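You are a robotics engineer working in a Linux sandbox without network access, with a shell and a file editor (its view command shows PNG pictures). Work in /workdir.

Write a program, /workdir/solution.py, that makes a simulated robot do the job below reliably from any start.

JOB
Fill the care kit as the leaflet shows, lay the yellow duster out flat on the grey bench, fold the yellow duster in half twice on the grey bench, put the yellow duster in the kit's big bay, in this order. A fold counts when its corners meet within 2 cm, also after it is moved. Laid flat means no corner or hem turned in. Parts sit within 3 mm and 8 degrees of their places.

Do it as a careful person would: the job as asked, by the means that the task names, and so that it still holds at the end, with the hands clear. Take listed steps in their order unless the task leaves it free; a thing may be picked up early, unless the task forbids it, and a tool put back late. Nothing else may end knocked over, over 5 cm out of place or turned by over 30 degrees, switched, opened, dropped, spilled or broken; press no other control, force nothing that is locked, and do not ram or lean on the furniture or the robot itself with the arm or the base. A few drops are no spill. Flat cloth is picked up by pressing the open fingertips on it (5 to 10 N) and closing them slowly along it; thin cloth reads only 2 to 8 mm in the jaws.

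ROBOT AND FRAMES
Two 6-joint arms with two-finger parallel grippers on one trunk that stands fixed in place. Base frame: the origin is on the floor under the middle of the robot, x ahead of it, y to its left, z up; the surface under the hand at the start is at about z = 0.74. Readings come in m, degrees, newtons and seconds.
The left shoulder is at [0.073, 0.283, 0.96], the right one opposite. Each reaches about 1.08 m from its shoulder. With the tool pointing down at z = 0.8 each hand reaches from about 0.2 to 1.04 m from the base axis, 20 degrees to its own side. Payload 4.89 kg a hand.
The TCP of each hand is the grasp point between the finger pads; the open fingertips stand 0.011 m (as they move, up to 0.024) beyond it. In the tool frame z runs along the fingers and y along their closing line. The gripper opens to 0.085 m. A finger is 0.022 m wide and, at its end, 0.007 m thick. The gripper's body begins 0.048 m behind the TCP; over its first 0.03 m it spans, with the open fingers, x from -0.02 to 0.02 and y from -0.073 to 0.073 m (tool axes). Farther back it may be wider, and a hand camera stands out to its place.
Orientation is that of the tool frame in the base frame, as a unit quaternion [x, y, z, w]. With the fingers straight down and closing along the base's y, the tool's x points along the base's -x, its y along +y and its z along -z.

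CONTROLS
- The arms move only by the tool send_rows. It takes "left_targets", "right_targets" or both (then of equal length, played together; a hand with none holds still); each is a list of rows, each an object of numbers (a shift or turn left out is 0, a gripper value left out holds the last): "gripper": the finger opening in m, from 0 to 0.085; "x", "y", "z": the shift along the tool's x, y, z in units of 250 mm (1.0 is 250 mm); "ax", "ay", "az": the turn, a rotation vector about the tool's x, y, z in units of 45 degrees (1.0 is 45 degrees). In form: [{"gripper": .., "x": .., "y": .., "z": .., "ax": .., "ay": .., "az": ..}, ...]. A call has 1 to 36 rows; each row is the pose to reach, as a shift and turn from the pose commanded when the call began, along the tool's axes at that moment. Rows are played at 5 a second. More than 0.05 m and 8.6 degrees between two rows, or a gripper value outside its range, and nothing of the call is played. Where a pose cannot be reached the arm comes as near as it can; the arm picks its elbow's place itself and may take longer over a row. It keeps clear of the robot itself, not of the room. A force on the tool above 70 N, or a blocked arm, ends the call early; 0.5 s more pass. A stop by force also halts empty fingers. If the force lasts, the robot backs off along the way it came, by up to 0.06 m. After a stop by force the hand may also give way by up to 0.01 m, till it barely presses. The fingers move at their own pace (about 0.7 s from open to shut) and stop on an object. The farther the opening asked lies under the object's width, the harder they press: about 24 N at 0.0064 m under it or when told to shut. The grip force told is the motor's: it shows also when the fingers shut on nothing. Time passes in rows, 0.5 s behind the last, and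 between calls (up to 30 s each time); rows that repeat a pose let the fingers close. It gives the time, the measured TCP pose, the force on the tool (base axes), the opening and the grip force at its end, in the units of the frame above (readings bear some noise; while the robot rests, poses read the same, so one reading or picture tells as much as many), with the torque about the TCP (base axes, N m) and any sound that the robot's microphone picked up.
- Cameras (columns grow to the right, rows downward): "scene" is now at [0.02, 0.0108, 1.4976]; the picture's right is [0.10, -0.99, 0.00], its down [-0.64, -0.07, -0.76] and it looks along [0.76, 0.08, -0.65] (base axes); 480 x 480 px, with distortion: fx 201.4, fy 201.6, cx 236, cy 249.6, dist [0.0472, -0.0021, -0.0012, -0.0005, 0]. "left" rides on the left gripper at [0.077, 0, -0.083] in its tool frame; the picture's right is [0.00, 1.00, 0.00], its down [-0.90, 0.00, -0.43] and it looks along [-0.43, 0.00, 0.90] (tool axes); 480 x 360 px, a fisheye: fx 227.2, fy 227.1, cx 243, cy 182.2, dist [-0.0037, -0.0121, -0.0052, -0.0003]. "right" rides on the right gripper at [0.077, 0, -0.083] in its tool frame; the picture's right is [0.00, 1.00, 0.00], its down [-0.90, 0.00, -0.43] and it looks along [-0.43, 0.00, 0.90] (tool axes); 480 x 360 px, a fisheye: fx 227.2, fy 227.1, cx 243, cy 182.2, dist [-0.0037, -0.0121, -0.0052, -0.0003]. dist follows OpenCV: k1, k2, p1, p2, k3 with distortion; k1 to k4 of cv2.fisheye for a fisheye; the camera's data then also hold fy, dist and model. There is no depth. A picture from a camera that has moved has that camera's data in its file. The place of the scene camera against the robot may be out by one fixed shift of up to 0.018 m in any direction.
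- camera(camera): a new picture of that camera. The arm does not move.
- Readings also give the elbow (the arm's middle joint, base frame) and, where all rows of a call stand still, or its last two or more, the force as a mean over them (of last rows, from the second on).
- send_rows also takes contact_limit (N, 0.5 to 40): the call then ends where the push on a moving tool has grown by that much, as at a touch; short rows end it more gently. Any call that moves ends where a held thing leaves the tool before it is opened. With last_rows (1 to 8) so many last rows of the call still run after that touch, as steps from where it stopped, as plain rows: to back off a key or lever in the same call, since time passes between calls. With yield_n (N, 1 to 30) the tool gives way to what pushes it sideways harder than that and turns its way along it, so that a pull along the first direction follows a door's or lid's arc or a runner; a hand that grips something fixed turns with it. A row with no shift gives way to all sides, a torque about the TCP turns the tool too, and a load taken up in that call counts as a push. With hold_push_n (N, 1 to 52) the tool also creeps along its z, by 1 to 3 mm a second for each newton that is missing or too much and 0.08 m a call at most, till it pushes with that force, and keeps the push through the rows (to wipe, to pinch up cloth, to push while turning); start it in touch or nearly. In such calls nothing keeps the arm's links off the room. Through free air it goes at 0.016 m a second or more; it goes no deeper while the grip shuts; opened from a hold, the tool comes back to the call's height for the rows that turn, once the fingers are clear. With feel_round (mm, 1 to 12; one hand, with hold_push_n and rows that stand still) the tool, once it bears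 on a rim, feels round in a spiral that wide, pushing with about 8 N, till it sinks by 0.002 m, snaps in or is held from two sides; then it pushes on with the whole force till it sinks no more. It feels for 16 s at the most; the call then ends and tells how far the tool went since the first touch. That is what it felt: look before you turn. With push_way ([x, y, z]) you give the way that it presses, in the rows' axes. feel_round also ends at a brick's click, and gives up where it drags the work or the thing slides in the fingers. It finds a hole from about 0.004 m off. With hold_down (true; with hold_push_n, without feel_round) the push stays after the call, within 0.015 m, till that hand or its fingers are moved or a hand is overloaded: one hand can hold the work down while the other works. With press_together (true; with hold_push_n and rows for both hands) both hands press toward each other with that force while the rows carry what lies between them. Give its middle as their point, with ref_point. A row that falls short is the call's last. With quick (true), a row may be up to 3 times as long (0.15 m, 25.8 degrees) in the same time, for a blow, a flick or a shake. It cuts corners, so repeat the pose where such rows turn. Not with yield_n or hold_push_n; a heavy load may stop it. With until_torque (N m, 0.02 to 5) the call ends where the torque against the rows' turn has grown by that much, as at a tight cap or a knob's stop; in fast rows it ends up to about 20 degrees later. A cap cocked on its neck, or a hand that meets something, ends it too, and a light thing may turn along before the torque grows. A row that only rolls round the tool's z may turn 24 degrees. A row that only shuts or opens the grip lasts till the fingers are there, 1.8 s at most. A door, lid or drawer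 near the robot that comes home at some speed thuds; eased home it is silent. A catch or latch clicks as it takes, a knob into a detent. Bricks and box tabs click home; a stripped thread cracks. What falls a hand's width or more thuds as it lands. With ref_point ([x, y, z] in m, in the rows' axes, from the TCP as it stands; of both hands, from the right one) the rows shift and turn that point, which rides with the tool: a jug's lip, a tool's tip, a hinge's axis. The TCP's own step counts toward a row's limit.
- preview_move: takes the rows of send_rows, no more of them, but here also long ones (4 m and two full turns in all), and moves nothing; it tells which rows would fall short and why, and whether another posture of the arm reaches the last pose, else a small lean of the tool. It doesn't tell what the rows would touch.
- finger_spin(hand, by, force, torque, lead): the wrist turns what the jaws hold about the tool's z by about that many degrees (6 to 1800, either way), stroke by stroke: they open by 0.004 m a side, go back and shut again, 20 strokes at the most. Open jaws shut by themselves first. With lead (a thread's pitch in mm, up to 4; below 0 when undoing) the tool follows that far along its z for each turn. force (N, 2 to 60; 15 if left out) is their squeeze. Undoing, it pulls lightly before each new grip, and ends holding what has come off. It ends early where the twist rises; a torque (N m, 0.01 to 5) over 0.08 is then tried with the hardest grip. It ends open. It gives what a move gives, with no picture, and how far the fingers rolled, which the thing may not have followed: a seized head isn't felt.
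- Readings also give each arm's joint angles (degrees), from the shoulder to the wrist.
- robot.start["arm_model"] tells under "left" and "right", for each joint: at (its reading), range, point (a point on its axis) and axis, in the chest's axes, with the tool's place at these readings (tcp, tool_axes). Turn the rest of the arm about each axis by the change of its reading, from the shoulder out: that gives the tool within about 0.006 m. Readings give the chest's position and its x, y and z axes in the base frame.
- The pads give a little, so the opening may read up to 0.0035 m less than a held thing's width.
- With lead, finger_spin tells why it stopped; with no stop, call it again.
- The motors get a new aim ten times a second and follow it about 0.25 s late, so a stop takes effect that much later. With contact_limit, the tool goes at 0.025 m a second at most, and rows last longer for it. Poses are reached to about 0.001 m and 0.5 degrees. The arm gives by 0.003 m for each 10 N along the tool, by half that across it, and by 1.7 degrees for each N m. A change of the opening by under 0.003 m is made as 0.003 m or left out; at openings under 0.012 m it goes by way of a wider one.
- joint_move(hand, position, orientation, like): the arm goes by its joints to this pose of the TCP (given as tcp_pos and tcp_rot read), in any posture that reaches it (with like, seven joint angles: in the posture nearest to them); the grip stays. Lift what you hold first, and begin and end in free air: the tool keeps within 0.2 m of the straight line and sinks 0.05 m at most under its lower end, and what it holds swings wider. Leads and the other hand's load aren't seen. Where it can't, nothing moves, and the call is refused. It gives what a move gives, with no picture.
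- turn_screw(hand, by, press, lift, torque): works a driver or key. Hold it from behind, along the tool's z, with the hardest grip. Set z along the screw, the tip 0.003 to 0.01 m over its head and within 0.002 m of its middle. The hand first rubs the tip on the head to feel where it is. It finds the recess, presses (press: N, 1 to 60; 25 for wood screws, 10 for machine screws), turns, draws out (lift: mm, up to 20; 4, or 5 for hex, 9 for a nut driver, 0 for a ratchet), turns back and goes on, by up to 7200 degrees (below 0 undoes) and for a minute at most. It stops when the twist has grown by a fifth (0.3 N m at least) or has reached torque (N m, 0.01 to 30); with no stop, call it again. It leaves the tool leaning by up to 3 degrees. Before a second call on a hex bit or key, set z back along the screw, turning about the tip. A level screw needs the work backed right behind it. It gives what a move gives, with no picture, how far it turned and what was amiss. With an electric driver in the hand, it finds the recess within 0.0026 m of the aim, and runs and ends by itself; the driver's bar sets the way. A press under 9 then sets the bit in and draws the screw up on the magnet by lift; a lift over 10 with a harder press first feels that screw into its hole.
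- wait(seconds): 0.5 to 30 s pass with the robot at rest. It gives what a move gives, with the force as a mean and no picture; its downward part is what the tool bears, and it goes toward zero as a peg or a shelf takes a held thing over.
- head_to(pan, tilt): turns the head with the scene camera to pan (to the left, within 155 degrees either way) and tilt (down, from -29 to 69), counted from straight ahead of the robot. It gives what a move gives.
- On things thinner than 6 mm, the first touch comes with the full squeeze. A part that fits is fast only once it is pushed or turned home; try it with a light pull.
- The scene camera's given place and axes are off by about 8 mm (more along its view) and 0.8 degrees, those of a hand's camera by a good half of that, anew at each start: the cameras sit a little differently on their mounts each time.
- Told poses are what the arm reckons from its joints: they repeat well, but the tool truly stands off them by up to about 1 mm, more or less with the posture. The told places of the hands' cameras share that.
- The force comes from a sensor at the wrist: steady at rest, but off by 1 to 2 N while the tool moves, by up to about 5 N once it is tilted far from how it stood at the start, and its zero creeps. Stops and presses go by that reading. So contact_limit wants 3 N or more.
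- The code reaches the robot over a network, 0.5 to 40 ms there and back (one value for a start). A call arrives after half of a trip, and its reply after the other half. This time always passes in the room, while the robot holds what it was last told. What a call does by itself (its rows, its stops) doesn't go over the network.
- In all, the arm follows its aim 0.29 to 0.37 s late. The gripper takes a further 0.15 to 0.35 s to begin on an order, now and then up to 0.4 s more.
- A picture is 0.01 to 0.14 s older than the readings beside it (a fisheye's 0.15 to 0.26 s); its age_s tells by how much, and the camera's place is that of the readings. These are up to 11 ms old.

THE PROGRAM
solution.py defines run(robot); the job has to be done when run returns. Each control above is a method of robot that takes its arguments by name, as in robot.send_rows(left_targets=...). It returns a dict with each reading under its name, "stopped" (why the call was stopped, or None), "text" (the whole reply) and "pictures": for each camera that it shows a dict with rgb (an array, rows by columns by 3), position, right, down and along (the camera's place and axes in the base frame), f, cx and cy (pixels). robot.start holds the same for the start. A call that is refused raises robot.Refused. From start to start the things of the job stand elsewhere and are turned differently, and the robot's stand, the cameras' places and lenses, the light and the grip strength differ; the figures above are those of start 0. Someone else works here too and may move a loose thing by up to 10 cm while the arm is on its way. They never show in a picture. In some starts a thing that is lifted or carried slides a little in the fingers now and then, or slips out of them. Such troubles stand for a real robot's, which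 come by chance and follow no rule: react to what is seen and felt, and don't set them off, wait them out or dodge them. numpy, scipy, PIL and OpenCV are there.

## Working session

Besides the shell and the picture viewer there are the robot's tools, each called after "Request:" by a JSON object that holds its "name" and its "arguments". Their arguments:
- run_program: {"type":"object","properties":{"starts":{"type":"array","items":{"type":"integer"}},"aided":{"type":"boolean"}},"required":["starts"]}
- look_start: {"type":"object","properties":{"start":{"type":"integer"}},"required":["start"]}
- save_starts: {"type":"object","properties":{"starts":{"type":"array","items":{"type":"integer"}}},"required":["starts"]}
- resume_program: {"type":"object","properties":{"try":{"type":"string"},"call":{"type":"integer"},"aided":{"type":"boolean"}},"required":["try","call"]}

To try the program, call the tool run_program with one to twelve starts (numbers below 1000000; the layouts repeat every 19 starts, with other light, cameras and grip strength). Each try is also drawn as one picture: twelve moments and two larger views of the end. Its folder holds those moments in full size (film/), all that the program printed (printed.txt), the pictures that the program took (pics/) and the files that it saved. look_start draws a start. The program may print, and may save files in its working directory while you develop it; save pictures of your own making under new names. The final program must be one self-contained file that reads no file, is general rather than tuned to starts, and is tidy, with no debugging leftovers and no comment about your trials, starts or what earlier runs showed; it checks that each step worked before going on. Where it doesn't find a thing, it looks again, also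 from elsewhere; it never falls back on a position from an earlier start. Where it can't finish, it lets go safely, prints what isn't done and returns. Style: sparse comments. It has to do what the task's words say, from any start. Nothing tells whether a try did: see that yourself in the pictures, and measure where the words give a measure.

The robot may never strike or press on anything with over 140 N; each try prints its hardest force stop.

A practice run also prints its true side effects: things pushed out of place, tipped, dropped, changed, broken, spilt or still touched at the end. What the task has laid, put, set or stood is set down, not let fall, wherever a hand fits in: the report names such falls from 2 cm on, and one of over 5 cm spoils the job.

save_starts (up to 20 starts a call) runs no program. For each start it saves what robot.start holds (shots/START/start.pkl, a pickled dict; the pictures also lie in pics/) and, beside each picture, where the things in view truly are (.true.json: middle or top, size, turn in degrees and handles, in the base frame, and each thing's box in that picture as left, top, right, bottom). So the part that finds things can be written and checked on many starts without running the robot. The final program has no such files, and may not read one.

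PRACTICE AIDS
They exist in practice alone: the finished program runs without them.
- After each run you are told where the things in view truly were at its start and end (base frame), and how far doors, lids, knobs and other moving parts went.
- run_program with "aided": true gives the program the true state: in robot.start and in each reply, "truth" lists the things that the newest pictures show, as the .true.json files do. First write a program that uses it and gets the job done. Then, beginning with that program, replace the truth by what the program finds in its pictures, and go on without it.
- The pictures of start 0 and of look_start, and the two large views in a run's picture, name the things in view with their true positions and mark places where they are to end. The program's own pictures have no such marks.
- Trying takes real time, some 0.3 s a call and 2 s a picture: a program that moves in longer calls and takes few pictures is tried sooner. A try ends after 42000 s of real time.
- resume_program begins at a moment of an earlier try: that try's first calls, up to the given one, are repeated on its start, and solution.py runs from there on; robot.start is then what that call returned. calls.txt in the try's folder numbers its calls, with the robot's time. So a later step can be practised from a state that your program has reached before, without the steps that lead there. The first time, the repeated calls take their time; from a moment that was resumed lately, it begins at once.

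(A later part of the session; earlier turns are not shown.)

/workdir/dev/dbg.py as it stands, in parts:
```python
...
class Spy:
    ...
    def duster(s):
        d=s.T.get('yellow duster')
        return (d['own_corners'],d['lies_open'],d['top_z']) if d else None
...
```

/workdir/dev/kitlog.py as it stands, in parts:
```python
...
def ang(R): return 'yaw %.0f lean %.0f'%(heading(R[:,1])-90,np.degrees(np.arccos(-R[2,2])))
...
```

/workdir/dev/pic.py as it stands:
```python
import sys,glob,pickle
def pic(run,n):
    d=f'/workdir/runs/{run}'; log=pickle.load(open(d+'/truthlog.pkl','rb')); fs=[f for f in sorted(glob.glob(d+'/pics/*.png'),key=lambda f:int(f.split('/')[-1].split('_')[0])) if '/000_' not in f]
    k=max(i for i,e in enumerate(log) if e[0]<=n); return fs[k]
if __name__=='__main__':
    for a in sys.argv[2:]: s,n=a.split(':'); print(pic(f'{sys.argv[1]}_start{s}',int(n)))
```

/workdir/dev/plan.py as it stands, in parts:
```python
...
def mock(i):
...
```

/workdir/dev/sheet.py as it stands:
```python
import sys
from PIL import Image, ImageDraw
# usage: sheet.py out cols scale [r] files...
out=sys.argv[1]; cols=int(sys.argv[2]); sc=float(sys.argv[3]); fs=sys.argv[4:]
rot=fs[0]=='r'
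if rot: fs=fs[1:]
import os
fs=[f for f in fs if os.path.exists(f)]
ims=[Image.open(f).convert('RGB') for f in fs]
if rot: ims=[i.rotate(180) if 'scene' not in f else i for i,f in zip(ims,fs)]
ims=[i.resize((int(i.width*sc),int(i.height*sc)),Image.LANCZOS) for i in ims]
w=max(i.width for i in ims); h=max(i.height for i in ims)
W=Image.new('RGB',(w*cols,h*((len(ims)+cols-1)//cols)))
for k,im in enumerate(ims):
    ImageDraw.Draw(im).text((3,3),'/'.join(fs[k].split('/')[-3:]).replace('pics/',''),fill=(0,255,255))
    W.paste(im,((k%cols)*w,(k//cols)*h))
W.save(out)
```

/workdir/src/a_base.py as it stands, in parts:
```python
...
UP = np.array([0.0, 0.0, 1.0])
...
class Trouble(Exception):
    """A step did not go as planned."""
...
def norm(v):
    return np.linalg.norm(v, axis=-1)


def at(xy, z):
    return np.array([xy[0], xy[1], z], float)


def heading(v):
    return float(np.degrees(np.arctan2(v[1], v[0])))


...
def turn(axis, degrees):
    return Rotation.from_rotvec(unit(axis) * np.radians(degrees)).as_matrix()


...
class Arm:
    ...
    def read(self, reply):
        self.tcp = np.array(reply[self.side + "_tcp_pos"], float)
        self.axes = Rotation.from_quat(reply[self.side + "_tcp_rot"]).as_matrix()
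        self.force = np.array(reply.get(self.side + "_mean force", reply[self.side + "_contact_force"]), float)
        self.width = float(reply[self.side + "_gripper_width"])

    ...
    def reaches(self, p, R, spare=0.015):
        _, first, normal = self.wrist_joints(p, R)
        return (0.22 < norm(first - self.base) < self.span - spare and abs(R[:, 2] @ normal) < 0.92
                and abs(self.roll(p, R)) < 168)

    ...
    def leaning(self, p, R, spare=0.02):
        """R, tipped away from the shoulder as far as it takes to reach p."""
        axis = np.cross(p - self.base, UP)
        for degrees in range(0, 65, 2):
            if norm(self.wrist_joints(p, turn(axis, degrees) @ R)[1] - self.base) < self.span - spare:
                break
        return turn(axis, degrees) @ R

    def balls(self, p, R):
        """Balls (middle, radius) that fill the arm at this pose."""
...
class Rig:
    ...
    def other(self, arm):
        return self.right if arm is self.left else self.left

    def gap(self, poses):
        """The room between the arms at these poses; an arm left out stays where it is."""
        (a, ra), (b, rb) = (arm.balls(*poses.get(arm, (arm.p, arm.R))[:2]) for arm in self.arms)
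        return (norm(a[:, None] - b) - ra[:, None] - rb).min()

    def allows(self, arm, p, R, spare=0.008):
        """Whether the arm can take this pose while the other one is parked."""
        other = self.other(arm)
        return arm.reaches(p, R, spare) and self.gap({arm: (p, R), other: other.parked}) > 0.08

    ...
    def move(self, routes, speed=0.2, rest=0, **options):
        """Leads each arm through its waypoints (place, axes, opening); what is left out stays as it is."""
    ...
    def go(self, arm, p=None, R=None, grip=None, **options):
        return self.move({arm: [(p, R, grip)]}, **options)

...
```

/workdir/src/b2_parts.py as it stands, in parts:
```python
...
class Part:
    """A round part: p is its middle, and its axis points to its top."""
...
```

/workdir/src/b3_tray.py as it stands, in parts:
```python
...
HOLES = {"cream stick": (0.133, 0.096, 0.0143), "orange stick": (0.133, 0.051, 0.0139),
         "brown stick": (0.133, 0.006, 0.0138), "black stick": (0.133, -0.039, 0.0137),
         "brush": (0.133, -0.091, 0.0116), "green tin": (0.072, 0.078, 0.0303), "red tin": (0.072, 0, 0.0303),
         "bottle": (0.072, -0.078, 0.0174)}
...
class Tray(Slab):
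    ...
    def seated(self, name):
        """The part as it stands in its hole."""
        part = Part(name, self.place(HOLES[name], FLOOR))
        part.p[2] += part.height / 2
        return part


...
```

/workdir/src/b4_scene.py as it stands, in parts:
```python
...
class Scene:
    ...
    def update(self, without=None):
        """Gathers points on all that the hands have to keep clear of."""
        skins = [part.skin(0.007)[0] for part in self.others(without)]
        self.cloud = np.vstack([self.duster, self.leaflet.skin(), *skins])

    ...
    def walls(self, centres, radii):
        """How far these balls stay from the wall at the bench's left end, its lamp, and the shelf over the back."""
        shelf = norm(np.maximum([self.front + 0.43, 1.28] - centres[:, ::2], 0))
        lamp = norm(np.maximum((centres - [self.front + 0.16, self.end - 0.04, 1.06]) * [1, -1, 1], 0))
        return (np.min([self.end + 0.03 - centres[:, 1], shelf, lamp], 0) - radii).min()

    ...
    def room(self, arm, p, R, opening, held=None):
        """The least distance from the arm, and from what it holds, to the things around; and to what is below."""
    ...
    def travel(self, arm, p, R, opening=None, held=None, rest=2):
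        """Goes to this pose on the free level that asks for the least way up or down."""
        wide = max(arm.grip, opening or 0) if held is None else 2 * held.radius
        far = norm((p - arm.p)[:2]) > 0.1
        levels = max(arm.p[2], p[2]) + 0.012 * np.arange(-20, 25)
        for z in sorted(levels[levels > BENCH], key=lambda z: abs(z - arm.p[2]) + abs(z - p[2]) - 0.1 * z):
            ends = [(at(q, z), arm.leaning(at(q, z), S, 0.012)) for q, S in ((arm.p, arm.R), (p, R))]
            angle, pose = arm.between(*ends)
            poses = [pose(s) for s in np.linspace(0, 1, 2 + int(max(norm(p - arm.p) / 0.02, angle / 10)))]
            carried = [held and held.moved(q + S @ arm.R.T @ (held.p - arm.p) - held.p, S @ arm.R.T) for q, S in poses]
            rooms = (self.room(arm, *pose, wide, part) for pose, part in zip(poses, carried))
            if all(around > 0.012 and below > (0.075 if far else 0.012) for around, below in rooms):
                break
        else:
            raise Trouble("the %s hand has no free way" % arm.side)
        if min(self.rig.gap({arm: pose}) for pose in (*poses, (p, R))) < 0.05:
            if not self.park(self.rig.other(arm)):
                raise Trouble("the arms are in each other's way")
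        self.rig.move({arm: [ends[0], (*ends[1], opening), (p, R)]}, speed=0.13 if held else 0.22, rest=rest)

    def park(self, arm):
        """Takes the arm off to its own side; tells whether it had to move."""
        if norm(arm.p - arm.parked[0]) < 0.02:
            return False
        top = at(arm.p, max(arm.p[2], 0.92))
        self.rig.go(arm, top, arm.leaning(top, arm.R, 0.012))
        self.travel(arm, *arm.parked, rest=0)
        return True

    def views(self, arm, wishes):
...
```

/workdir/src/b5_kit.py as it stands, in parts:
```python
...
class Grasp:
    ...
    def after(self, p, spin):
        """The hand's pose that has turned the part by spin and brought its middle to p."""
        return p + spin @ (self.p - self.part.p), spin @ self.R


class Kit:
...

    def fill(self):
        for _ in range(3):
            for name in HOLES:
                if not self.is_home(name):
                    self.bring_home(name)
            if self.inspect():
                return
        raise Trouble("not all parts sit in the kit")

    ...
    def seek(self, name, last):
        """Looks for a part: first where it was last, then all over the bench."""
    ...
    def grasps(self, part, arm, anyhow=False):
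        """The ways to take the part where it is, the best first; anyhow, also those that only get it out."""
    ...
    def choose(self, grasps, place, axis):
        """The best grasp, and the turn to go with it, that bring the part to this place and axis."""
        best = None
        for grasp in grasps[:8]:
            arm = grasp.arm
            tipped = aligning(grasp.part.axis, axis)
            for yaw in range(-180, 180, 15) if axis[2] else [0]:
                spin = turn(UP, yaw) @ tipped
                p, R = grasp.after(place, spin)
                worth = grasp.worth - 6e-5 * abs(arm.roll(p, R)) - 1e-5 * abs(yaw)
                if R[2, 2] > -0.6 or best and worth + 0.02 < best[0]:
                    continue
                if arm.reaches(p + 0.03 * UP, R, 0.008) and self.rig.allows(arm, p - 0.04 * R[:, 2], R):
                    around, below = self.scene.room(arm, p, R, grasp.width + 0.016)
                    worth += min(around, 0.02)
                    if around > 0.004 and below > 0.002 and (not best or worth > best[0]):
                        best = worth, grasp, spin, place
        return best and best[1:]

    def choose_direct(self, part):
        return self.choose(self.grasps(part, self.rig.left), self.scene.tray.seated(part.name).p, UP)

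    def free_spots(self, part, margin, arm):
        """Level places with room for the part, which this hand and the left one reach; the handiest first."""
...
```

Request:
{"name": "run_program", "arguments": {"starts": [19,25,26,29,32,34,35,36,41,21], "aided": true}}

```text
start 19: the program ran to its end; ended at 460 s after 239 calls; force stops 0; side effects: none; picture: runs/034_start19/film.png
truly, at the start (base frame, m): green wax tin middle [0.777, -0.27, 0.766], turned -60.0 degrees; red wax tin middle [0.543, -0.267, 0.763], turned 161.0 degrees; oil bottle middle [0.93, -0.247, 0.757], turned -87.0 degrees; cream filler stick middle [0.602, -0.271, 0.783], turned -89.0 degrees; orange filler stick middle [0.621, -0.216, 0.783], turned -89.0 degrees; brown filler stick middle [0.704, -0.144, 0.783], turned -89.0 degrees; black filler stick middle [0.696, -0.206, 0.783], turned -89.0 degrees; round wax brush middle [0.75, -0.182, 0.788], turned -178.0 degrees; yellow duster middle [0.71, 0.117, 0.761], its own corners [[0.76, 0.178, 0.741], [0.799, 0.079, 0.741], [0.659, 0.146, 0.762], [0.68, 0.21, 0.741]], 20% lying open; grey bench top [0.845, 0.11, 0.74], turned -90.0 degrees; kit's big bay top [0.644, 0.435, 0.746], turned -90.0 degrees; polish parts board middle [0.706, -0.206, 0.744], turned -89.0 degrees; care kit tray middle [0.705, 0.435, 0.751], turned -90.0 degrees
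truly, at the end (base frame, m): green wax tin middle [0.777, 0.513, 0.764], turned -30.0 degrees; red wax tin middle [0.778, 0.436, 0.764], turned 132.0 degrees; oil bottle middle [0.778, 0.358, 0.788], turned -81.0 degrees; cream filler stick middle [0.839, 0.532, 0.781], turned -104.0 degrees; orange filler stick middle [0.839, 0.487, 0.781], turned -7.0 degrees; brown filler stick middle [0.839, 0.442, 0.781], turned 32.0 degrees; black filler stick middle [0.839, 0.397, 0.781], turned -27.0 degrees; round wax brush middle [0.839, 0.345, 0.786], turned -132.0 degrees; yellow duster middle [0.71, 0.117, 0.761], its own corners [[0.76, 0.178, 0.741], [0.799, 0.079, 0.741], [0.659, 0.146, 0.762], [0.68, 0.21, 0.741]], 20% lying open; grey bench top [0.845, 0.11, 0.74], turned -90.0 degrees; kit's big bay top [0.645, 0.436, 0.746], turned -90.0 degrees; care kit tray middle [0.706, 0.436, 0.751], turned -90.0 degrees; care kit leaflet middle [1.043, 0.22, 0.873], turned -82.0 degrees

start 25: the program ran to its end; ended at 493 s after 258 calls; force stops 0; side effects: none; picture: runs/034_start25/film.png
truly, at the start (base frame, m): green wax tin middle [0.892, -0.367, 0.763], turned -48.0 degrees; red wax tin middle [0.668, -0.29, 0.766], turned -83.0 degrees; oil bottle middle [0.802, -0.335, 0.79], turned -70.0 degrees; cream filler stick middle [0.617, -0.42, 0.783], turned -97.0 degrees; orange filler stick middle [0.643, -0.369, 0.783], turned -97.0 degrees; brown filler stick middle [0.736, -0.309, 0.783], turned -97.0 degrees; black filler stick middle [0.719, -0.37, 0.783], turned -97.0 degrees; round wax brush middle [0.81, -0.434, 0.788], turned -83.0 degrees; yellow duster middle [0.729, -0.073, 0.761], its own corners [[0.77, -0.007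, 0.741], [0.832, -0.083, 0.743], [0.684, -0.052, 0.79], [0.663, 0.025, 0.741]], 21% lying open; grey bench top [0.895, -0.04, 0.74], turned -90.0 degrees; kit's big bay top [0.694, 0.285, 0.746], turned -90.0 degrees; polish parts board middle [0.728, -0.371, 0.744], turned -97.0 degrees; care kit tray middle [0.755, 0.285, 0.751], turned -90.0 degrees
truly, at the end (base frame, m): green wax tin middle [0.827, 0.361, 0.764], turned -31.0 degrees; red wax tin middle [0.827, 0.282, 0.764], turned -53.0 degrees; oil bottle middle [0.826, 0.204, 0.788], turned -40.0 degrees; cream filler stick middle [0.888, 0.377, 0.781], turned -46.0 degrees; orange filler stick middle [0.888, 0.332, 0.781], turned -22.0 degrees; brown filler stick middle [0.887, 0.288, 0.781], turned -22.0 degrees; black filler stick middle [0.887, 0.242, 0.781], turned 8.0 degrees; round wax brush middle [0.887, 0.19, 0.786], turned -99.0 degrees; yellow duster middle [0.729, -0.073, 0.761], its own corners [[0.77, -0.007, 0.741], [0.832, -0.083, 0.743], [0.684, -0.052, 0.79], [0.663, 0.025, 0.741]], 21% lying open; grey bench top [0.895, -0.04, 0.74], turned -90.0 degrees; kit's big bay top [0.693, 0.283, 0.746], turned -90.0 degrees; care kit tray middle [0.754, 0.282, 0.751], turned -90.0 degrees; care kit leaflet middle [1.071, -0.018, 0.873], turned -96.0 degrees

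start 26: the program ran to its end; ended at 441 s after 236 calls; force stops 0; side effects: none; picture: runs/034_start26/film.png
truly, at the start (base frame, m): green wax tin middle [0.569, -0.404, 0.766], turned 20.0 degrees; red wax tin middle [0.388, -0.284, 0.766], turned -99.0 degrees; oil bottle middle [0.499, -0.431, 0.79], turned 47.0 degrees; cream filler stick middle [0.414, -0.422, 0.783], turned -88.0 degrees; orange filler stick middle [0.432, -0.368, 0.783], turned -88.0 degrees; brown filler stick middle [0.515, -0.295, 0.783], turned -88.0 degrees; black filler stick middle [0.507, -0.357, 0.783], turned -88.0 degrees; round wax brush middle [0.703, -0.298, 0.78], turned 75.0 degrees; yellow duster middle [0.47, -0.079, 0.758], its own corners [[0.526, -0.046, 0.741], [0.581, -0.102, 0.741], [0.399, -0.061, 0.741], [0.449, 0.02, 0.741]], 23% lying open; grey bench top [0.695, -0.04, 0.74], turned -90.0 degrees; kit's big bay top [0.494, 0.285, 0.746], turned -90.0 degrees; polish parts board middle [0.517, -0.357, 0.744], turned -88.0 degrees; care kit tray middle [0.555, 0.285, 0.751], turned -90.0 degrees; care kit leaflet middle [0.85, 0.002, 0.873], turned -88.0 degrees
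truly, at the end (base frame, m): green wax tin middle [0.628, 0.364, 0.764], turned 139.0 degrees; red wax tin middle [0.628, 0.286, 0.764], turned -67.0 degrees; oil bottle middle [0.627, 0.208, 0.788], turned 63.0 degrees; cream filler stick middle [0.688, 0.382, 0.781], turned 32.0 degrees; orange filler stick middle [0.688, 0.337, 0.781], turned -13.0 degrees; brown filler stick middle [0.689, 0.292, 0.781], turned -88.0 degrees; black filler stick middle [0.688, 0.247, 0.781], turned -73.0 degrees; round wax brush middle [0.688, 0.195, 0.786], turned 158.0 degrees; yellow duster middle [0.47, -0.079, 0.758], its own corners [[0.526, -0.046, 0.741], [0.581, -0.102, 0.741], [0.399, -0.061, 0.741], [0.449, 0.02, 0.741]], 23% lying open; grey bench top [0.695, -0.04, 0.74], turned -90.0 degrees; kit's big bay top [0.494, 0.286, 0.746], turned -90.0 degrees; care kit tray middle [0.555, 0.286, 0.751], turned -90.0 degrees; care kit leaflet middle [0.85, 0.002, 0.873], turned -88.0 degrees; polish parts board middle [0.517, -0.357, 0.744], turned -88.0 degrees

start 29: the program ran to its end; ended at 559 s after 290 calls; force stops 0; side effects: none; picture: runs/034_start29/film.png
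truly, at the start (base frame, m): green wax tin middle [0.633, -0.327, 0.766], turned 154.0 degrees; red wax tin middle [0.395, -0.347, 0.763], turned 18.0 degrees; oil bottle middle [0.602, -0.246, 0.79], turned -179.0 degrees; cream filler stick middle [0.457, -0.381, 0.783], turned -86.0 degrees; orange filler stick middle [0.473, -0.325, 0.783], turned -86.0 degrees; brown filler stick middle [0.552, -0.249, 0.783], turned -86.0 degrees; black filler stick middle [0.547, -0.312, 0.783], turned -86.0 degrees; round wax brush middle [0.745, -0.252, 0.753], turned -85.0 degrees; yellow duster middle [0.538, -0.035, 0.762], its own corners [[0.598, 0.028, 0.741], [0.641, -0.07, 0.745], [0.504, -0.014, 0.798], [0.517, 0.04, 0.744]], 21% lying open; grey bench top [0.695, 0.01, 0.74], turned -90.0 degrees; kit's big bay top [0.494, 0.335, 0.746], turned -90.0 degrees; care kit tray middle [0.555, 0.335, 0.751], turned -90.0 degrees; care kit leaflet middle [0.852, 0.115, 0.873], turned -94.0 degrees; polish parts board middle [0.557, -0.311, 0.744], turned -86.0 degrees
truly, at the end (base frame, m): green wax tin middle [0.63, 0.414, 0.764], turned -161.0 degrees; red wax tin middle [0.63, 0.336, 0.764], turned 122.0 degrees; oil bottle middle [0.63, 0.258, 0.788], turned -179.0 degrees; cream filler stick middle [0.691, 0.432, 0.781], turned -101.0 degrees; orange filler stick middle [0.691, 0.386, 0.781], turned -11.0 degrees; brown filler stick middle [0.691, 0.341, 0.781], turned -26.0 degrees; black filler stick middle [0.691, 0.297, 0.781], turned -146.0 degrees; round wax brush middle [0.691, 0.245, 0.786], turned -51.0 degrees; yellow duster middle [0.538, -0.035, 0.762], its own corners [[0.598, 0.028, 0.741], [0.641, -0.07, 0.745], [0.504, -0.014, 0.798],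 [0.517, 0.04, 0.744]], 21% lying open; grey bench top [0.695, 0.01, 0.74], turned -90.0 degrees; kit's big bay top [0.497, 0.336, 0.746], turned -90.0 degrees; care kit tray middle [0.558, 0.336, 0.751], turned -90.0 degrees; care kit leaflet middle [0.852, 0.115, 0.873], turned -94.0 degrees

start 32: the program ran to its end; ended at 440 s after 229 calls; force stops 0; side effects: none; picture: runs/034_start32/film.png
truly, at the start (base frame, m): green wax tin middle [0.822, -0.387, 0.764], turned -54.0 degrees; red wax tin middle [0.494, -0.331, 0.762], turned -44.0 degrees; oil bottle middle [0.753, -0.297, 0.79], turned -44.0 degrees; cream filler stick middle [0.558, -0.368, 0.783], turned -92.0 degrees; orange filler stick middle [0.581, -0.314, 0.783], turned -92.0 degrees; brown filler stick middle [0.668, -0.248, 0.783], turned -92.0 degrees; black filler stick middle [0.656, -0.309, 0.783], turned -92.0 degrees; round wax brush middle [0.706, -0.23, 0.788], turned -180.0 degrees; yellow duster middle [0.633, 0.066, 0.764], its own corners [[0.704, 0.089, 0.741], [0.706, -0.005, 0.745], [0.587, 0.086, 0.793], [0.652, 0.161, 0.741]], 19% lying open; grey bench top [0.795, 0.01, 0.74], turned -90.0 degrees; kit's big bay top [0.594, 0.335, 0.746], turned -90.0 degrees; polish parts board middle [0.666, -0.31, 0.744], turned -92.0 degrees; care kit tray middle [0.655, 0.335, 0.751], turned -90.0 degrees
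truly, at the end (base frame, m): green wax tin middle [0.729, 0.407, 0.764], turned -24.0 degrees; red wax tin middle [0.728, 0.329, 0.764], turned -73.0 degrees; oil bottle middle [0.726, 0.251, 0.788], turned -29.0 degrees; cream filler stick middle [0.791, 0.425, 0.781], turned -78.0 degrees; orange filler stick middle [0.79, 0.38, 0.781], turned -18.0 degrees; brown filler stick middle [0.789, 0.334, 0.781], turned -61.0 degrees; black filler stick middle [0.788, 0.289, 0.781], turned -32.0 degrees; round wax brush middle [0.788, 0.238, 0.786], turned -136.0 degrees; yellow duster middle [0.633, 0.066, 0.764], its own corners [[0.704, 0.089, 0.741], [0.706, -0.005, 0.745], [0.587, 0.086, 0.793], [0.652, 0.161, 0.741]], 19% lying open; grey bench top [0.795, 0.01, 0.74], turned -90.0 degrees; kit's big bay top [0.595, 0.332, 0.746], turned -91.0 degrees; care kit tray middle [0.656, 0.331, 0.751], turned -91.0 degrees; care kit leaflet middle [0.95, -0.017, 0.873], turned -90.0 degrees

start 34: the program ran to its end; ended at 516 s after 284 calls; force stops 0; side effects: none; picture: runs/034_start34/film.png
truly, at the start (base frame, m): green wax tin middle [0.665, -0.286, 0.766], turned 21.0 degrees; red wax tin middle [0.477, -0.132, 0.766], turned -179.0 degrees; oil bottle middle [0.82, -0.216, 0.757], turned 90.0 degrees; cream filler stick middle [0.5, -0.277, 0.783], turned -90.0 degrees; orange filler stick middle [0.52, -0.223, 0.783], turned -90.0 degrees; brown filler stick middle [0.605, -0.153, 0.783], turned -90.0 degrees; black filler stick middle [0.595, -0.215, 0.783], turned -90.0 degrees; round wax brush middle [0.745, -0.151, 0.788], turned -141.0 degrees; yellow duster middle [0.579, 0.161, 0.761], its own corners [[0.636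, 0.185, 0.741], [0.66, 0.102, 0.741], [0.574, 0.181, 0.803], [0.603, 0.251, 0.741]], 20% lying open; grey bench top [0.745, 0.11, 0.74], turned -90.0 degrees; kit's big bay top [0.544, 0.435, 0.746], turned -90.0 degrees; care kit tray middle [0.605, 0.435, 0.751], turned -90.0 degrees; polish parts board middle [0.605, -0.215, 0.744], turned -90.0 degrees
truly, at the end (base frame, m): green wax tin middle [0.677, 0.513, 0.764], turned 36.0 degrees; red wax tin middle [0.677, 0.435, 0.764], turned -179.0 degrees; oil bottle middle [0.677, 0.356, 0.788], turned -26.0 degrees; cream filler stick middle [0.738, 0.531, 0.781], turned -75.0 degrees; orange filler stick middle [0.738, 0.486, 0.781], turned -15.0 degrees; brown filler stick middle [0.738, 0.441, 0.781], turned -3.0 degrees; black filler stick middle [0.737, 0.395, 0.781], turned -30.0 degrees; round wax brush middle [0.738, 0.344, 0.786], turned -80.0 degrees; yellow duster middle [0.579, 0.161, 0.761], its own corners [[0.636, 0.185, 0.741], [0.66, 0.102, 0.741], [0.574, 0.181, 0.803], [0.603, 0.251, 0.741]], 20% lying open; grey bench top [0.745, 0.11, 0.74], turned -90.0 degrees; kit's big bay top [0.544, 0.435, 0.746], turned -90.0 degrees; care kit tray middle [0.605, 0.435, 0.751], turned -90.0 degrees; care kit leaflet middle [0.932, 0.093, 0.873], turned -82.0 degrees

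start 35: the program ran to its end; ended at 963 s after 357 calls; force stops 0; side effects: none; picture: runs/034_start35/film.png
truly, at the start (base frame, m): green wax tin middle [0.596, -0.483, 0.766], turned -116.0 degrees; red wax tin middle [0.458, -0.332, 0.766], turned 123.0 degrees; oil bottle middle [0.714, -0.4, 0.79], turned 72.0 degrees; cream filler stick middle [0.484, -0.467, 0.783], turned -94.0 degrees; orange filler stick middle [0.508, -0.415, 0.783], turned -94.0 degrees; brown filler stick middle [0.598, -0.351, 0.783], turned -94.0 degrees; black filler stick middle [0.583, -0.412, 0.783], turned -94.0 degrees; round wax brush middle [0.789, -0.343, 0.753], turned -94.0 degrees; yellow duster middle [0.611, -0.104, 0.762], its own corners [[0.687, -0.066, 0.741], [0.695, -0.168, 0.749], [0.573, -0.056, 0.77], [0.602, -0.027, 0.741]], 19% lying open; grey bench top [0.745, -0.09, 0.74], turned -90.0 degrees; kit's big bay top [0.544, 0.235, 0.746], turned -90.0 degrees; polish parts board middle [0.593, -0.413, 0.744], turned -94.0 degrees; care kit tray middle [0.605, 0.235, 0.751], turned -90.0 degrees; care kit leaflet middle [0.926, -0.045, 0.873], turned -87.0 degrees
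truly, at the end (base frame, m): green wax tin middle [0.596, -0.483, 0.766], turned -116.0 degrees; red wax tin middle [0.458, -0.332, 0.766], turned 123.0 degrees; oil bottle middle [0.714, -0.4, 0.79], turned 72.0 degrees; cream filler stick middle [0.739, 0.331, 0.781], turned 168.0 degrees; orange filler stick middle [0.737, 0.286, 0.781], turned -20.0 degrees; brown filler stick middle [0.738, 0.242, 0.781], turned -45.0 degrees; black filler stick middle [0.738, 0.195, 0.781], turned -19.0 degrees; round wax brush middle [0.738, 0.144, 0.786], turned 163.0 degrees; yellow duster middle [0.611, -0.104, 0.762], its own corners [[0.687, -0.066, 0.741], [0.695, -0.168, 0.749], [0.573, -0.056, 0.77], [0.602, -0.027, 0.741]], 19% lying open; grey bench top [0.745, -0.09, 0.74], turned -90.0 degrees; kit's big bay top [0.544, 0.235, 0.746], turned -90.0 degrees; care kit tray middle [0.605, 0.235, 0.751], turned -90.0 degrees; polish parts board middle [0.593, -0.413, 0.744], turned -94.0 degrees; care kit leaflet middle [0.926, -0.045, 0.873], turned -87.0 degrees

start 36: the program ran to its end; ended at 527 s after 543 calls; force stops 0; side effects: ck orange is still touched; picture: runs/034_start36/film.png
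truly, at the start (base frame, m): green wax tin middle [0.798, -0.484, 0.766], turned 16.0 degrees; red wax tin middle [0.581, -0.349, 0.766], turned -93.0 degrees; oil bottle middle [0.785, -0.404, 0.79], turned 163.0 degrees; cream filler stick middle [0.57, -0.473, 0.783], turned -93.0 degrees; orange filler stick middle [0.592, -0.42, 0.783], turned -93.0 degrees; brown filler stick middle [0.68, -0.354, 0.783], turned -93.0 degrees; black filler stick middle [0.668, -0.415, 0.783], turned -93.0 degrees; round wax brush middle [0.76, -0.346, 0.788], turned 74.0 degrees; yellow duster middle [0.687, -0.069, 0.76], its own corners [[0.755, -0.032, 0.754], [0.763, -0.142, 0.741], [0.655, -0.023, 0.784], [0.698, 0.043, 0.741]], 21% lying open; grey bench top [0.845, -0.09, 0.74], turned -90.0 degrees; kit's big bay top [0.644, 0.235, 0.746], turned -90.0 degrees; polish parts board middle [0.678, -0.416, 0.744], turned -93.0 degrees; care kit tray middle [0.705, 0.235, 0.751], turned -90.0 degrees; care kit leaflet middle [1.0, -0.133, 0.873], turned -82.0 degrees
truly, at the end (base frame, m): green wax tin middle [0.798, -0.484, 0.766], turned 16.0 degrees; red wax tin middle [0.581, -0.349, 0.766], turned -93.0 degrees; oil bottle middle [0.785, -0.404, 0.79], turned 163.0 degrees; cream filler stick middle [0.837, 0.331, 0.781], turned -1.0 degrees; orange filler stick middle [0.593, -0.421, 0.885], turned -94.0 degrees; brown filler stick middle [0.68, -0.354, 0.783], turned -93.0 degrees; black filler stick middle [0.668, -0.415, 0.783], turned -93.0 degrees; round wax brush middle [0.76, -0.346, 0.788], turned 74.0 degrees; yellow duster middle [0.687, -0.069, 0.76], its own corners [[0.755, -0.032, 0.754], [0.763, -0.142, 0.741], [0.655, -0.023, 0.784], [0.698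, 0.043, 0.741]], 21% lying open; grey bench top [0.845, -0.09, 0.74], turned -90.0 degrees; kit's big bay top [0.644, 0.235, 0.746], turned -90.0 degrees; polish parts board middle [0.678, -0.416, 0.744], turned -93.0 degrees; care kit leaflet middle [1.0, -0.133, 0.873], turned -82.0 degrees

start 41: the program ran to its end; ended at 714 s after 353 calls; force stops 0; side effects: none; picture: runs/034_start41/film.png
truly, at the start (base frame, m): green wax tin middle [0.834, -0.33, 0.766], turned -40.0 degrees; red wax tin middle [0.572, -0.193, 0.766], turned -76.0 degrees; oil bottle middle [0.775, -0.183, 0.79], turned -177.0 degrees; cream filler stick middle [0.596, -0.336, 0.783], turned -87.0 degrees; orange filler stick middle [0.613, -0.281, 0.783], turned -87.0 degrees; brown filler stick middle [0.695, -0.207, 0.783], turned -87.0 degrees; black filler stick middle [0.688, -0.269, 0.783], turned -87.0 degrees; round wax brush middle [0.564, -0.253, 0.788], turned -86.0 degrees; yellow duster middle [0.713, 0.032, 0.763], its own corners [[0.772, 0.046, 0.741], [0.784, -0.042, 0.744], [0.682, 0.081, 0.781], [0.681, 0.134, 0.744]], 19% lying open; grey bench top [0.845, 0.06, 0.74], turned -90.0 degrees; kit's big bay top [0.644, 0.385, 0.746], turned -90.0 degrees; polish parts board middle [0.698, -0.268, 0.744], turned -87.0 degrees; care kit tray middle [0.705, 0.385, 0.751], turned -90.0 degrees
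truly, at the end (base frame, m): green wax tin middle [0.777, 0.463, 0.764], turned 114.0 degrees; red wax tin middle [0.777, 0.385, 0.764], turned -78.0 degrees; oil bottle middle [0.776, 0.308, 0.788], turned -177.0 degrees; cream filler stick middle [0.837, 0.482, 0.781], turned -87.0 degrees; orange filler stick middle [0.838, 0.436, 0.781], turned 3.0 degrees; brown filler stick middle [0.837, 0.391, 0.781], turned -74.0 degrees; black filler stick middle [0.837, 0.346, 0.781], turned -27.0 degrees; round wax brush middle [0.837, 0.294, 0.786], turned -131.0 degrees; yellow duster middle [0.713, 0.032, 0.763], its own corners [[0.772, 0.046, 0.741], [0.784, -0.042, 0.744], [0.682, 0.081, 0.781], [0.681, 0.134, 0.744]], 19% lying open; grey bench top [0.845, 0.06, 0.74], turned -90.0 degrees; kit's big bay top [0.643, 0.385, 0.746], turned -90.0 degrees; care kit tray middle [0.704, 0.385, 0.751], turned -90.0 degrees; care kit leaflet middle [1.055, 0.171, 0.873], turned -93.0 degrees

start 21: the program ran to its end; ended at 427 s after 228 calls; force stops 0; side effects: none; picture: runs/034_start21/film.png
truly, at the start (base frame, m): green wax tin middle [0.511, -0.24, 0.766], turned 22.0 degrees; red wax tin middle [0.444, -0.337, 0.764], turned 176.0 degrees; oil bottle middle [0.732, -0.236, 0.79], turned -5.0 degrees; cream filler stick middle [0.514, -0.383, 0.783], turned -76.0 degrees; orange filler stick middle [0.52, -0.326, 0.783], turned -76.0 degrees; brown filler stick middle [0.586, -0.238, 0.783], turned -76.0 degrees; black filler stick middle [0.591, -0.3, 0.783], turned -76.0 degrees; round wax brush middle [0.699, -0.319, 0.788], turned 16.0 degrees; yellow duster middle [0.604, -0.014, 0.762], its own corners [[0.658,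 0.052, 0.741], [0.701, -0.037, 0.741], [0.585, 0.015, 0.797], [0.57, 0.09, 0.741]], 20% lying open; grey bench top [0.745, 0.01, 0.74], turned -90.0 degrees; kit's big bay top [0.544, 0.335, 0.746], turned -90.0 degrees; care kit tray middle [0.605, 0.335, 0.751], turned -90.0 degrees; polish parts board middle [0.601, -0.298, 0.744], turned -76.0 degrees; care kit leaflet middle [0.915, 0.045, 0.873], turned -95.0 degrees
truly, at the end (base frame, m): green wax tin middle [0.676, 0.413, 0.764], turned 38.0 degrees; red wax tin middle [0.677, 0.335, 0.764], turned -139.0 degrees; oil bottle middle [0.676, 0.257, 0.788], turned -5.0 degrees; cream filler stick middle [0.737, 0.431, 0.781], turned 14.0 degrees; orange filler stick middle [0.738, 0.386, 0.781], turned -1.0 degrees; brown filler stick middle [0.737, 0.341, 0.781], turned -61.0 degrees; black filler stick middle [0.737, 0.296, 0.781], turned -136.0 degrees; round wax brush middle [0.737, 0.244, 0.786], turned 1.0 degrees; yellow duster middle [0.604, -0.014, 0.762], its own corners [[0.658, 0.052, 0.741], [0.701, -0.037, 0.741], [0.585, 0.015, 0.797], [0.57, 0.09, 0.741]], 20% lying open; grey bench top [0.745, 0.01, 0.74], turned -90.0 degrees; kit's big bay top [0.543, 0.335, 0.746], turned -90.0 degrees; care kit tray middle [0.604, 0.335, 0.751], turned -90.0 degrees; care kit leaflet middle [0.915, 0.045, 0.873], turned -95.0 degrees
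```

```bash
cd /workdir && python3 dev/ks.py 034 | cut -c1-300 | head -70
```

```text
== 034_start19
  [212] bottle l 0 hold[0.5,0.7,-0.2]tilt0/0 T5.7 INSPT DONE 460s
== 034_start21
  [120] brush l 0 hold[-0.4,-0.4,0.2]tilt0/0 T5.9 SEEK@141 found[ 0.5114 -0.2396  0.7658] 0.74 err [0.4, 0.4, -0.2] tilt 0/0
  [203] bottle l 15 hold[0.9,-0.8,0.3]tilt0/0 T6.0 INSPT DONE 427s
== 034_start25
  [157] green l 0 !row 4 (left hand): the held thing left the tool; SEEK@173 found[0.7959 0.1054 0.7582] 0.73 err [-0.1, 0.4, 0.2] tilt 0/0
  [231] bottle l 0 hold[-0.3,-0.4,0.5]tilt0/0 T6.0 INSPT DONE 493s
== 034_start26
   SEEK@21 found[ 0.4127 -0.4226  0.783 ] 0.67 err [-1.3, -0.6, 0.0] tilt 0/0
  [110] brush l 15 !row 6 (left hand): the held thing left the tool; SEEK@124 found[ 0.6515 -0.2847  0.7614] 0.69 err [-1.5, 0.3, 0.4] tilt 88/87
  [211] bottle l 15 hold[0.4,-0.1,0.2]tilt0/0 T6.0 INSPT DONE 441s
== 034_start29
  [85] black l 0 !it does not show where it was SEEK@87 found[ 0.5471 -0.3113  0.783 ] 0.85 err [0.1, 0.7, 0.0] tilt 0/0
  [119] brush r 0 !it does not show where it was SEEK@121 found[ 0.7461 -0.251   0.7529] 0.75 err [1.1, 1.0, -0.1] tilt 90/88
  [161] brush l 0 !it does not show where it was SEEK@172 found[0.6899 0.1821 0.7802] 0.51 err [0.9, 0.1, 0.2] tilt 0/0
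  [184] brush l 0 hold[0.5,0.8,0.4]tilt0/0 T6.3 INSPF
  [265] bottle l 0 hold[0.2,0.3,0.3]tilt0/0 T5.8 INSPT DONE 559s
== 034_start32
  [204] bottle l 30 hold[1.5,0.3,-0.2]tilt0/0 T6.0 INSPT DONE 440s
== 034_start34
  [21] cream l 0 hold[-0.6,0.4,0.0]tilt0/0 T6.1 SEEK@43 found[ 0.5195 -0.2227  0.7831] 0.70 err [-0.5, 0.3, 0.1] tilt 0/0
  [74] brown l 0 !row 12 (left hand): the held thing left the tool SEEK@88 found[ 0.6341 -0.0161  0.775 ] 0.87 err [-0.9, -0.1, 0.0] tilt 0/0
  [206] bottle l 42 !it does not show where it was SEEK@219 found[0.7342 0.1249 0.7568] 0.90 err [-0.8, -0.1, -0.2] tilt 90/90
  [225] bottle l 42 !the jaws did not close on it SEEK@237 found[0.7266 0.0676 0.7569] 0.85 err [-0.4, -0.4, -0.1] tilt 92/90
  [259] bottle l 0 hold[-0.2,-0.3,-0.1]tilt0/0 T6.1 INSPT DONE 516s
== 034_start35
  [21] cream l 30 !row 34 (left hand): the held thing left the tool SEEK@37 INSPF found[0.6669 0.2438 0.7668] 0.85 err [-0.1, -0.2, 0.8] tilt 72/69 !ANYHOWTrue
  [49] cream l 25 !the jaws did not close on it SEEK@64 INSPF found[0.6666 0.2444 0.7669] 0.88 err [-0.4, 0.4, 0.9] tilt 70/69 !ANYHOWTrue
  [160] brown l 15 !row 14 (left hand): the held thing left the tool SEEK@174 found[ 0.6367 -0.1808  0.7751] 0.82 err [-1.3, -0.8, 0.1] tilt 0/0
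  [203] black l 30 hold[0.5,1.5,-0.7]tilt0/1 T5.7 SEEK@222 found[ 0.7879 -0.3427  0.756 ] 0.65 err [-1.1, 0.3, 3.0] tilt 90/88
  [260] brush l 0 hold[-0.6,0.9,0.4]tilt0/0 T5.9 !ANYHOWFalse !no hand can take it SEEK@279 found[ 0.5957 -0.4839  0.766 ] 0.72 err [-0.3, -0.9, 0.0] tilt 0/0 !ANYHOWFalse !no hand can take it SEEK@285 found[ 0.5959 -0.4838  0.766 ] 0.72 err [-0.1, -0.8, -0.0] tilt 0/0 !ANYHOWFalse !no hand can take
== 034_start36
  [21] cream l 30 hold[0.4,-0.2,0.8]tilt0/0 T6.2 SEEK@41 found[ 0.5918 -0.4193  0.7831] 0.86 err [-0.2, 0.7, 0.1] tilt 0/0
  [47] orange l 30 !f(robot) !maximum recursion depth exceeded
== 034_start41
  [123] green r 1 SET !row 8 (right hand): the held thing left the tool SEEK@139 found[ 0.8384 -0.2465  0.7672] 0.45 err [0.4, 0.5, 1.2] tilt 15/180
  [157] green l 40 !it does not show where it was SEEK@159 found[ 0.8372 -0.2502  0.7744] 0.53 err [-0.8, -3.2, 8.4] tilt 21/180
  [205] green r 21 !it does not show where it was SEEK@207 found[ 0.8396 -0.2457  0.7645] 0.49 err [1.6, 1.3, -1.5] tilt 176/180
  [273] green l 0 hold[0.4,-0.8,-1.9]tilt0/4 T18.0 !SEATEDFalseerr[-0.0,-0.5,-14.0]tilt0/4 feel[0.6,0.1,-12.5] T5.1
  [297] red l 2 !it does not show where it was SEEK@299 found[ 0.5844 -0.2528  0.7661] 0.74 err [-0.6, 0.2, 0.1] tilt 0/0
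  [328] bottle l 15 hold[0.2,-0.5,-0.2]tilt0/0 T5.9 INSPT DONE 714s
```

```bash
cd /workdir; ls runs/034_start35/*.pkl | head -5; grep -n "TAKE orange" -A14 runs/034_start36/log.txt | cut -c1-200 | head -24; tail -12 runs/034_start36/log.txt | cut -c1-160; cat > dev/t2.py <<'EOF'
from plan import *
def load(f,i):
    d=pickle.load(open(f,'rb')); sc=mock(i); sc.front,sc.end,sc.duster=d['front'],d['end'],d['duster']
    sc.tray,sc.board,sc.leaflet=[c(*a) for c,a in zip((Tray,Board,Leaflet),d['slabs'])]
    sc.parts={n:Part(n,*a) for n,a in d['parts'].items()}; return sc
if __name__=='__main__':
    f=sorted(glob.glob('/workdir/runs/034_start35/scene2*.pkl'))[0]
    sc=load(f,16); k=Kit(sc); part=sc.parts['green tin']; sc.update(part.name)
    print(f,sc.front,sc.end,sc.leaflet.p,heading(sc.leaflet.R[:,0]),sc.duster.min(0),sc.duster.max(0),part.p,part.axis)
    print([len(k.grasps(part,a)) for a in sc.rig.arms],[s.round(2).tolist() for s in k.free_spots(part,0.037,sc.rig.right)])
    g=k.grasps(part,sc.rig.right)
    for s in k.free_spots(part,0.037,sc.rig.right)[:6]:
        later=Part(part.name,s+UP*.018); print(bool(k.choose(g,later.p,UP)),len(k.grasps(later,sc.rig.left)),bool(k.choose_direct(later)))
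EOF
cd dev; python3 t2.py
```

```text
runs/034_start35/scene279.pkl
runs/034_start35/scene285.pkl
runs/034_start35/scene291.pkl
runs/034_start35/scene297.pkl
runs/034_start35/scene303.pkl
22:[47 91s 109r] TAKE orange stick left [ 0.5918 -0.4193  0.7831] yaw -15 lean 30 open 0.04 worth 0.023
23-[54 103s 120r]   took w 0.016 mark 0.88 err [1.2, -0.4, -0.1] tilt 0/0
24-[54 103s 120r] INSERT yaw 60 lean 30
25-Traceback (most recent call last):
26-  File "/workdir/dev/dbg.py", line 7, in run
27-    try: f(robot)
28-         ~^^^^^^^
29-  File "solution.py", line 1381, in run
30-    spy=SPY[0]=Spy(robot); rig=Rig(spy); scene=Scene(rig); scene.survey(); Kit(scene).fill(); say('KIT DONE')
31-                                                                           ~~~~~~~~~~~~~~~^^
32-  File "solution.py", line 1001, in fill
33-    self.bring_home(name)
34-    ~~~~~~~~~~~~~~~^^^^^^
35-  File "solution.py", line 1057, in bring_home
36-    self.advance(scene.parts[name])
    for chunk in iterable:
                 ^^^^^^^^
    yield from _iterencode_dict(o, _current_indent_level)
    yield from chunks
    yield from chunks
    chunks = _iterencode_dict(value, _current_indent_level)
RecursionError: maximum recursion depth exceeded
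/workdir/runs/034_start35/scene279.pkl 0.405 0.5470000000000002 [ 0.9288 -0.0399  0.74  ] 3.3893111045884194 [ 0.545  -0.17    0.7558] [ 0.695 -0.03   0.82 ] [ 0.5957 -0.4842  0.7661] [-0.0001 -0.0001  1.    ]
[0, 64] [[0.62, -0.25, 0.74], [0.64, 0.05, 0.74], [0.69, 0.03, 0.74], [0.57, -0.26, 0.74], [0.6, 0.06, 0.74], [0.72, -0.01, 0.74], [0.6, 0.17, 0.75], [0.74, 0.03, 0.74], [0.6, 0.21, 0.75], [0.56, 0.05, 0.74], [0.52, -0.25, 0.74], [0.56, 0.17, 0.75], [0.6, 0.27, 0.75], [0.51, 0.02, 0.74], [0.48, -0.2, 0.74], [0.56, 0.21, 0.75], [0.48, -0.03, 0.74], [0.5, 0.06, 0.74], [0.46, -0.16, 0.74], [0.46, -0.1, 0.74]]
True 47 False
True 60 False
True 60 False
True 51 False
True 62 False
True 53 False
```

```bash
cd /workdir/dev && cat >> t2.py <<'EOF'
    L=sc.rig.left; later=Part(part.name,[0.64,0.05,0.758]); gs=k.grasps(later,L)
    for g in gs[:3]:
        for yaw in range(-180,180,30):
            p,R=g.after(sc.tray.seated(part.name).p,turn(UP,yaw)); c,r=L.balls(p,R)
            print(ang(R),L.reaches(p+.03*UP,R,.008),sc.rig.allows(L,p-.04*R[:,2],R),np.round(sc.room(L,p,R,g.width+.016),4),'walls %.3f'%sc.walls(c,r),np.argmax(c[:,1]+r)//9)
        break
    print({n:p.p for n,p in sc.parts.items()})
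EOF
python3 t2.py | tail -14; cd ..; grep -n "^[45][0-9]:" runs/034_start36/calls.txt | tail -8
```

```text
True 53 False
y-180 l0 False False [0.0025 0.0088] walls 0.002 3
y-150 l0 True True [0.0025 0.0088] walls 0.002 3
y-120 l0 True True [0.     0.0088] walls 0.002 3
y-90 l0 True True [0.     0.0088] walls 0.002 3
y-60 l0 True True [0.     0.0088] walls 0.002 3
y-30 l0 True True [0.0025 0.0088] walls 0.002 3
y0 l0 True True [0.0025 0.0088] walls 0.002 3
y30 l0 True True [0.0025 0.0088] walls 0.002 3
y60 l0 True True [0.     0.0088] walls 0.002 3
y90 l0 True True [0.     0.0088] walls 0.002 3
y120 l0 True True [0.     0.0088] walls 0.002 3
y150 l0 True True [0.0025 0.0088] walls 0.002 3
{'bottle': array([ 0.7135, -0.4004,  0.7901]), 'green tin': array([ 0.5957, -0.4842,  0.7661]), 'red tin': array([ 0.4561, -0.3321,  0.7644]), 'cream stick': array([0.7372, 0.3314, 0.781 ]), 'orange stick': array([0.7373, 0.2864, 0.781 ]), 'brown stick': array([0.7375, 0.2414, 0.781 ]), 'black stick': array([0.7376, 0.1964, 0.781 ]), 'brush': array([0.7392, 0.1436, 0.7843])}
```

```bash
cd /workdir && python3 - <<'EOF'
f='src/b5_kit.py'; s=open(f).read()
s=s.replace("""        best = None
        for grasp in grasps[:8]:
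            arm = grasp.arm
""","""        best, kinds = None, []
        for grasp in grasps:
            kinds.append(round(20 * grasp.R[:, 2] @ grasp.part.axis + 3 * grasp.R[:, 0] @ grasp.part.axis))
            if kinds.count(kinds[-1]) > 3:
                continue
            arm = grasp.arm
""")
s=s.replace("""    def fill(self):
""","""    def fill(self):
        for name in HOLES:
            if name not in self.scene.parts:
                self.seek(name, self.scene.board.p)
""")
open(f,'w').write(s)
f='src/b4_scene.py'; s=open(f).read()
s=s.replace("""        if min(self.rig.gap({arm: pose}) for pose in (*poses, (p, R))) < 0.05:
            if not self.park(self.rig.other(arm)):
                raise Trouble("the arms are in each other's way")
""","""        poses.append((p, R))
        if p is not arm.parked[0] and min(self.rig.gap({arm: pose}) for pose in poses) < 0.12:
            self.park(self.rig.other(arm))
        if min(self.rig.gap({arm: pose}) for pose in poses) < min(0.03, self.rig.gap({}) - 0.005):
            raise Trouble("the arms are in each other's way")
""")
s=s.replace('''        """Takes the arm off to its own side; tells whether it had to move."""
        if norm(arm.p - arm.parked[0]) < 0.02:
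            return False
        top = at(arm.p, max(arm.p[2], 0.92))
        self.rig.go(arm, top, arm.leaning(top, arm.R, 0.012))
        self.travel(arm, *arm.parked, rest=0)
        return True
''','''        """Takes the arm off to its own side."""
        if norm(arm.p - arm.parked[0]) > 0.02:
            top = at(arm.p, max(arm.p[2], 0.92))
            self.rig.go(arm, top, arm.leaning(top, arm.R, 0.012))
            self.travel(arm, *arm.parked, rest=0)
''')
open(f,'w').write(s)
EOF
cd dev; python3 t2.py | sed -n 3,8p; cd ..; ls runs/034_start41/pics | sed -n '48,75p' | tr '\n' ' '; python3 dev/sheet.py dev/a.png 3 1.0 r $(python3 dev/pic.py 034 41:150 41:152 41:203 41:213 41:222 41:240)
```

```text
True 47 True
True 60 True
True 60 True
True 51 True
True 62 True
True 53 True
095_left.png 106_left.json 106_left.png 109_left.json 109_left.png 112_left.json 112_left.png 117_left.json 117_left.png 128_left.json 128_left.png 130_left.json 130_left.png 134_left.json 134_left.png 139_left.json 139_left.png 150_left.json 150_left.png 152_right.json 152_right.png 156_right.json 156_right.png 170_right.json 170_right.png 172_right.json 172_right.png 175_right.json 
```

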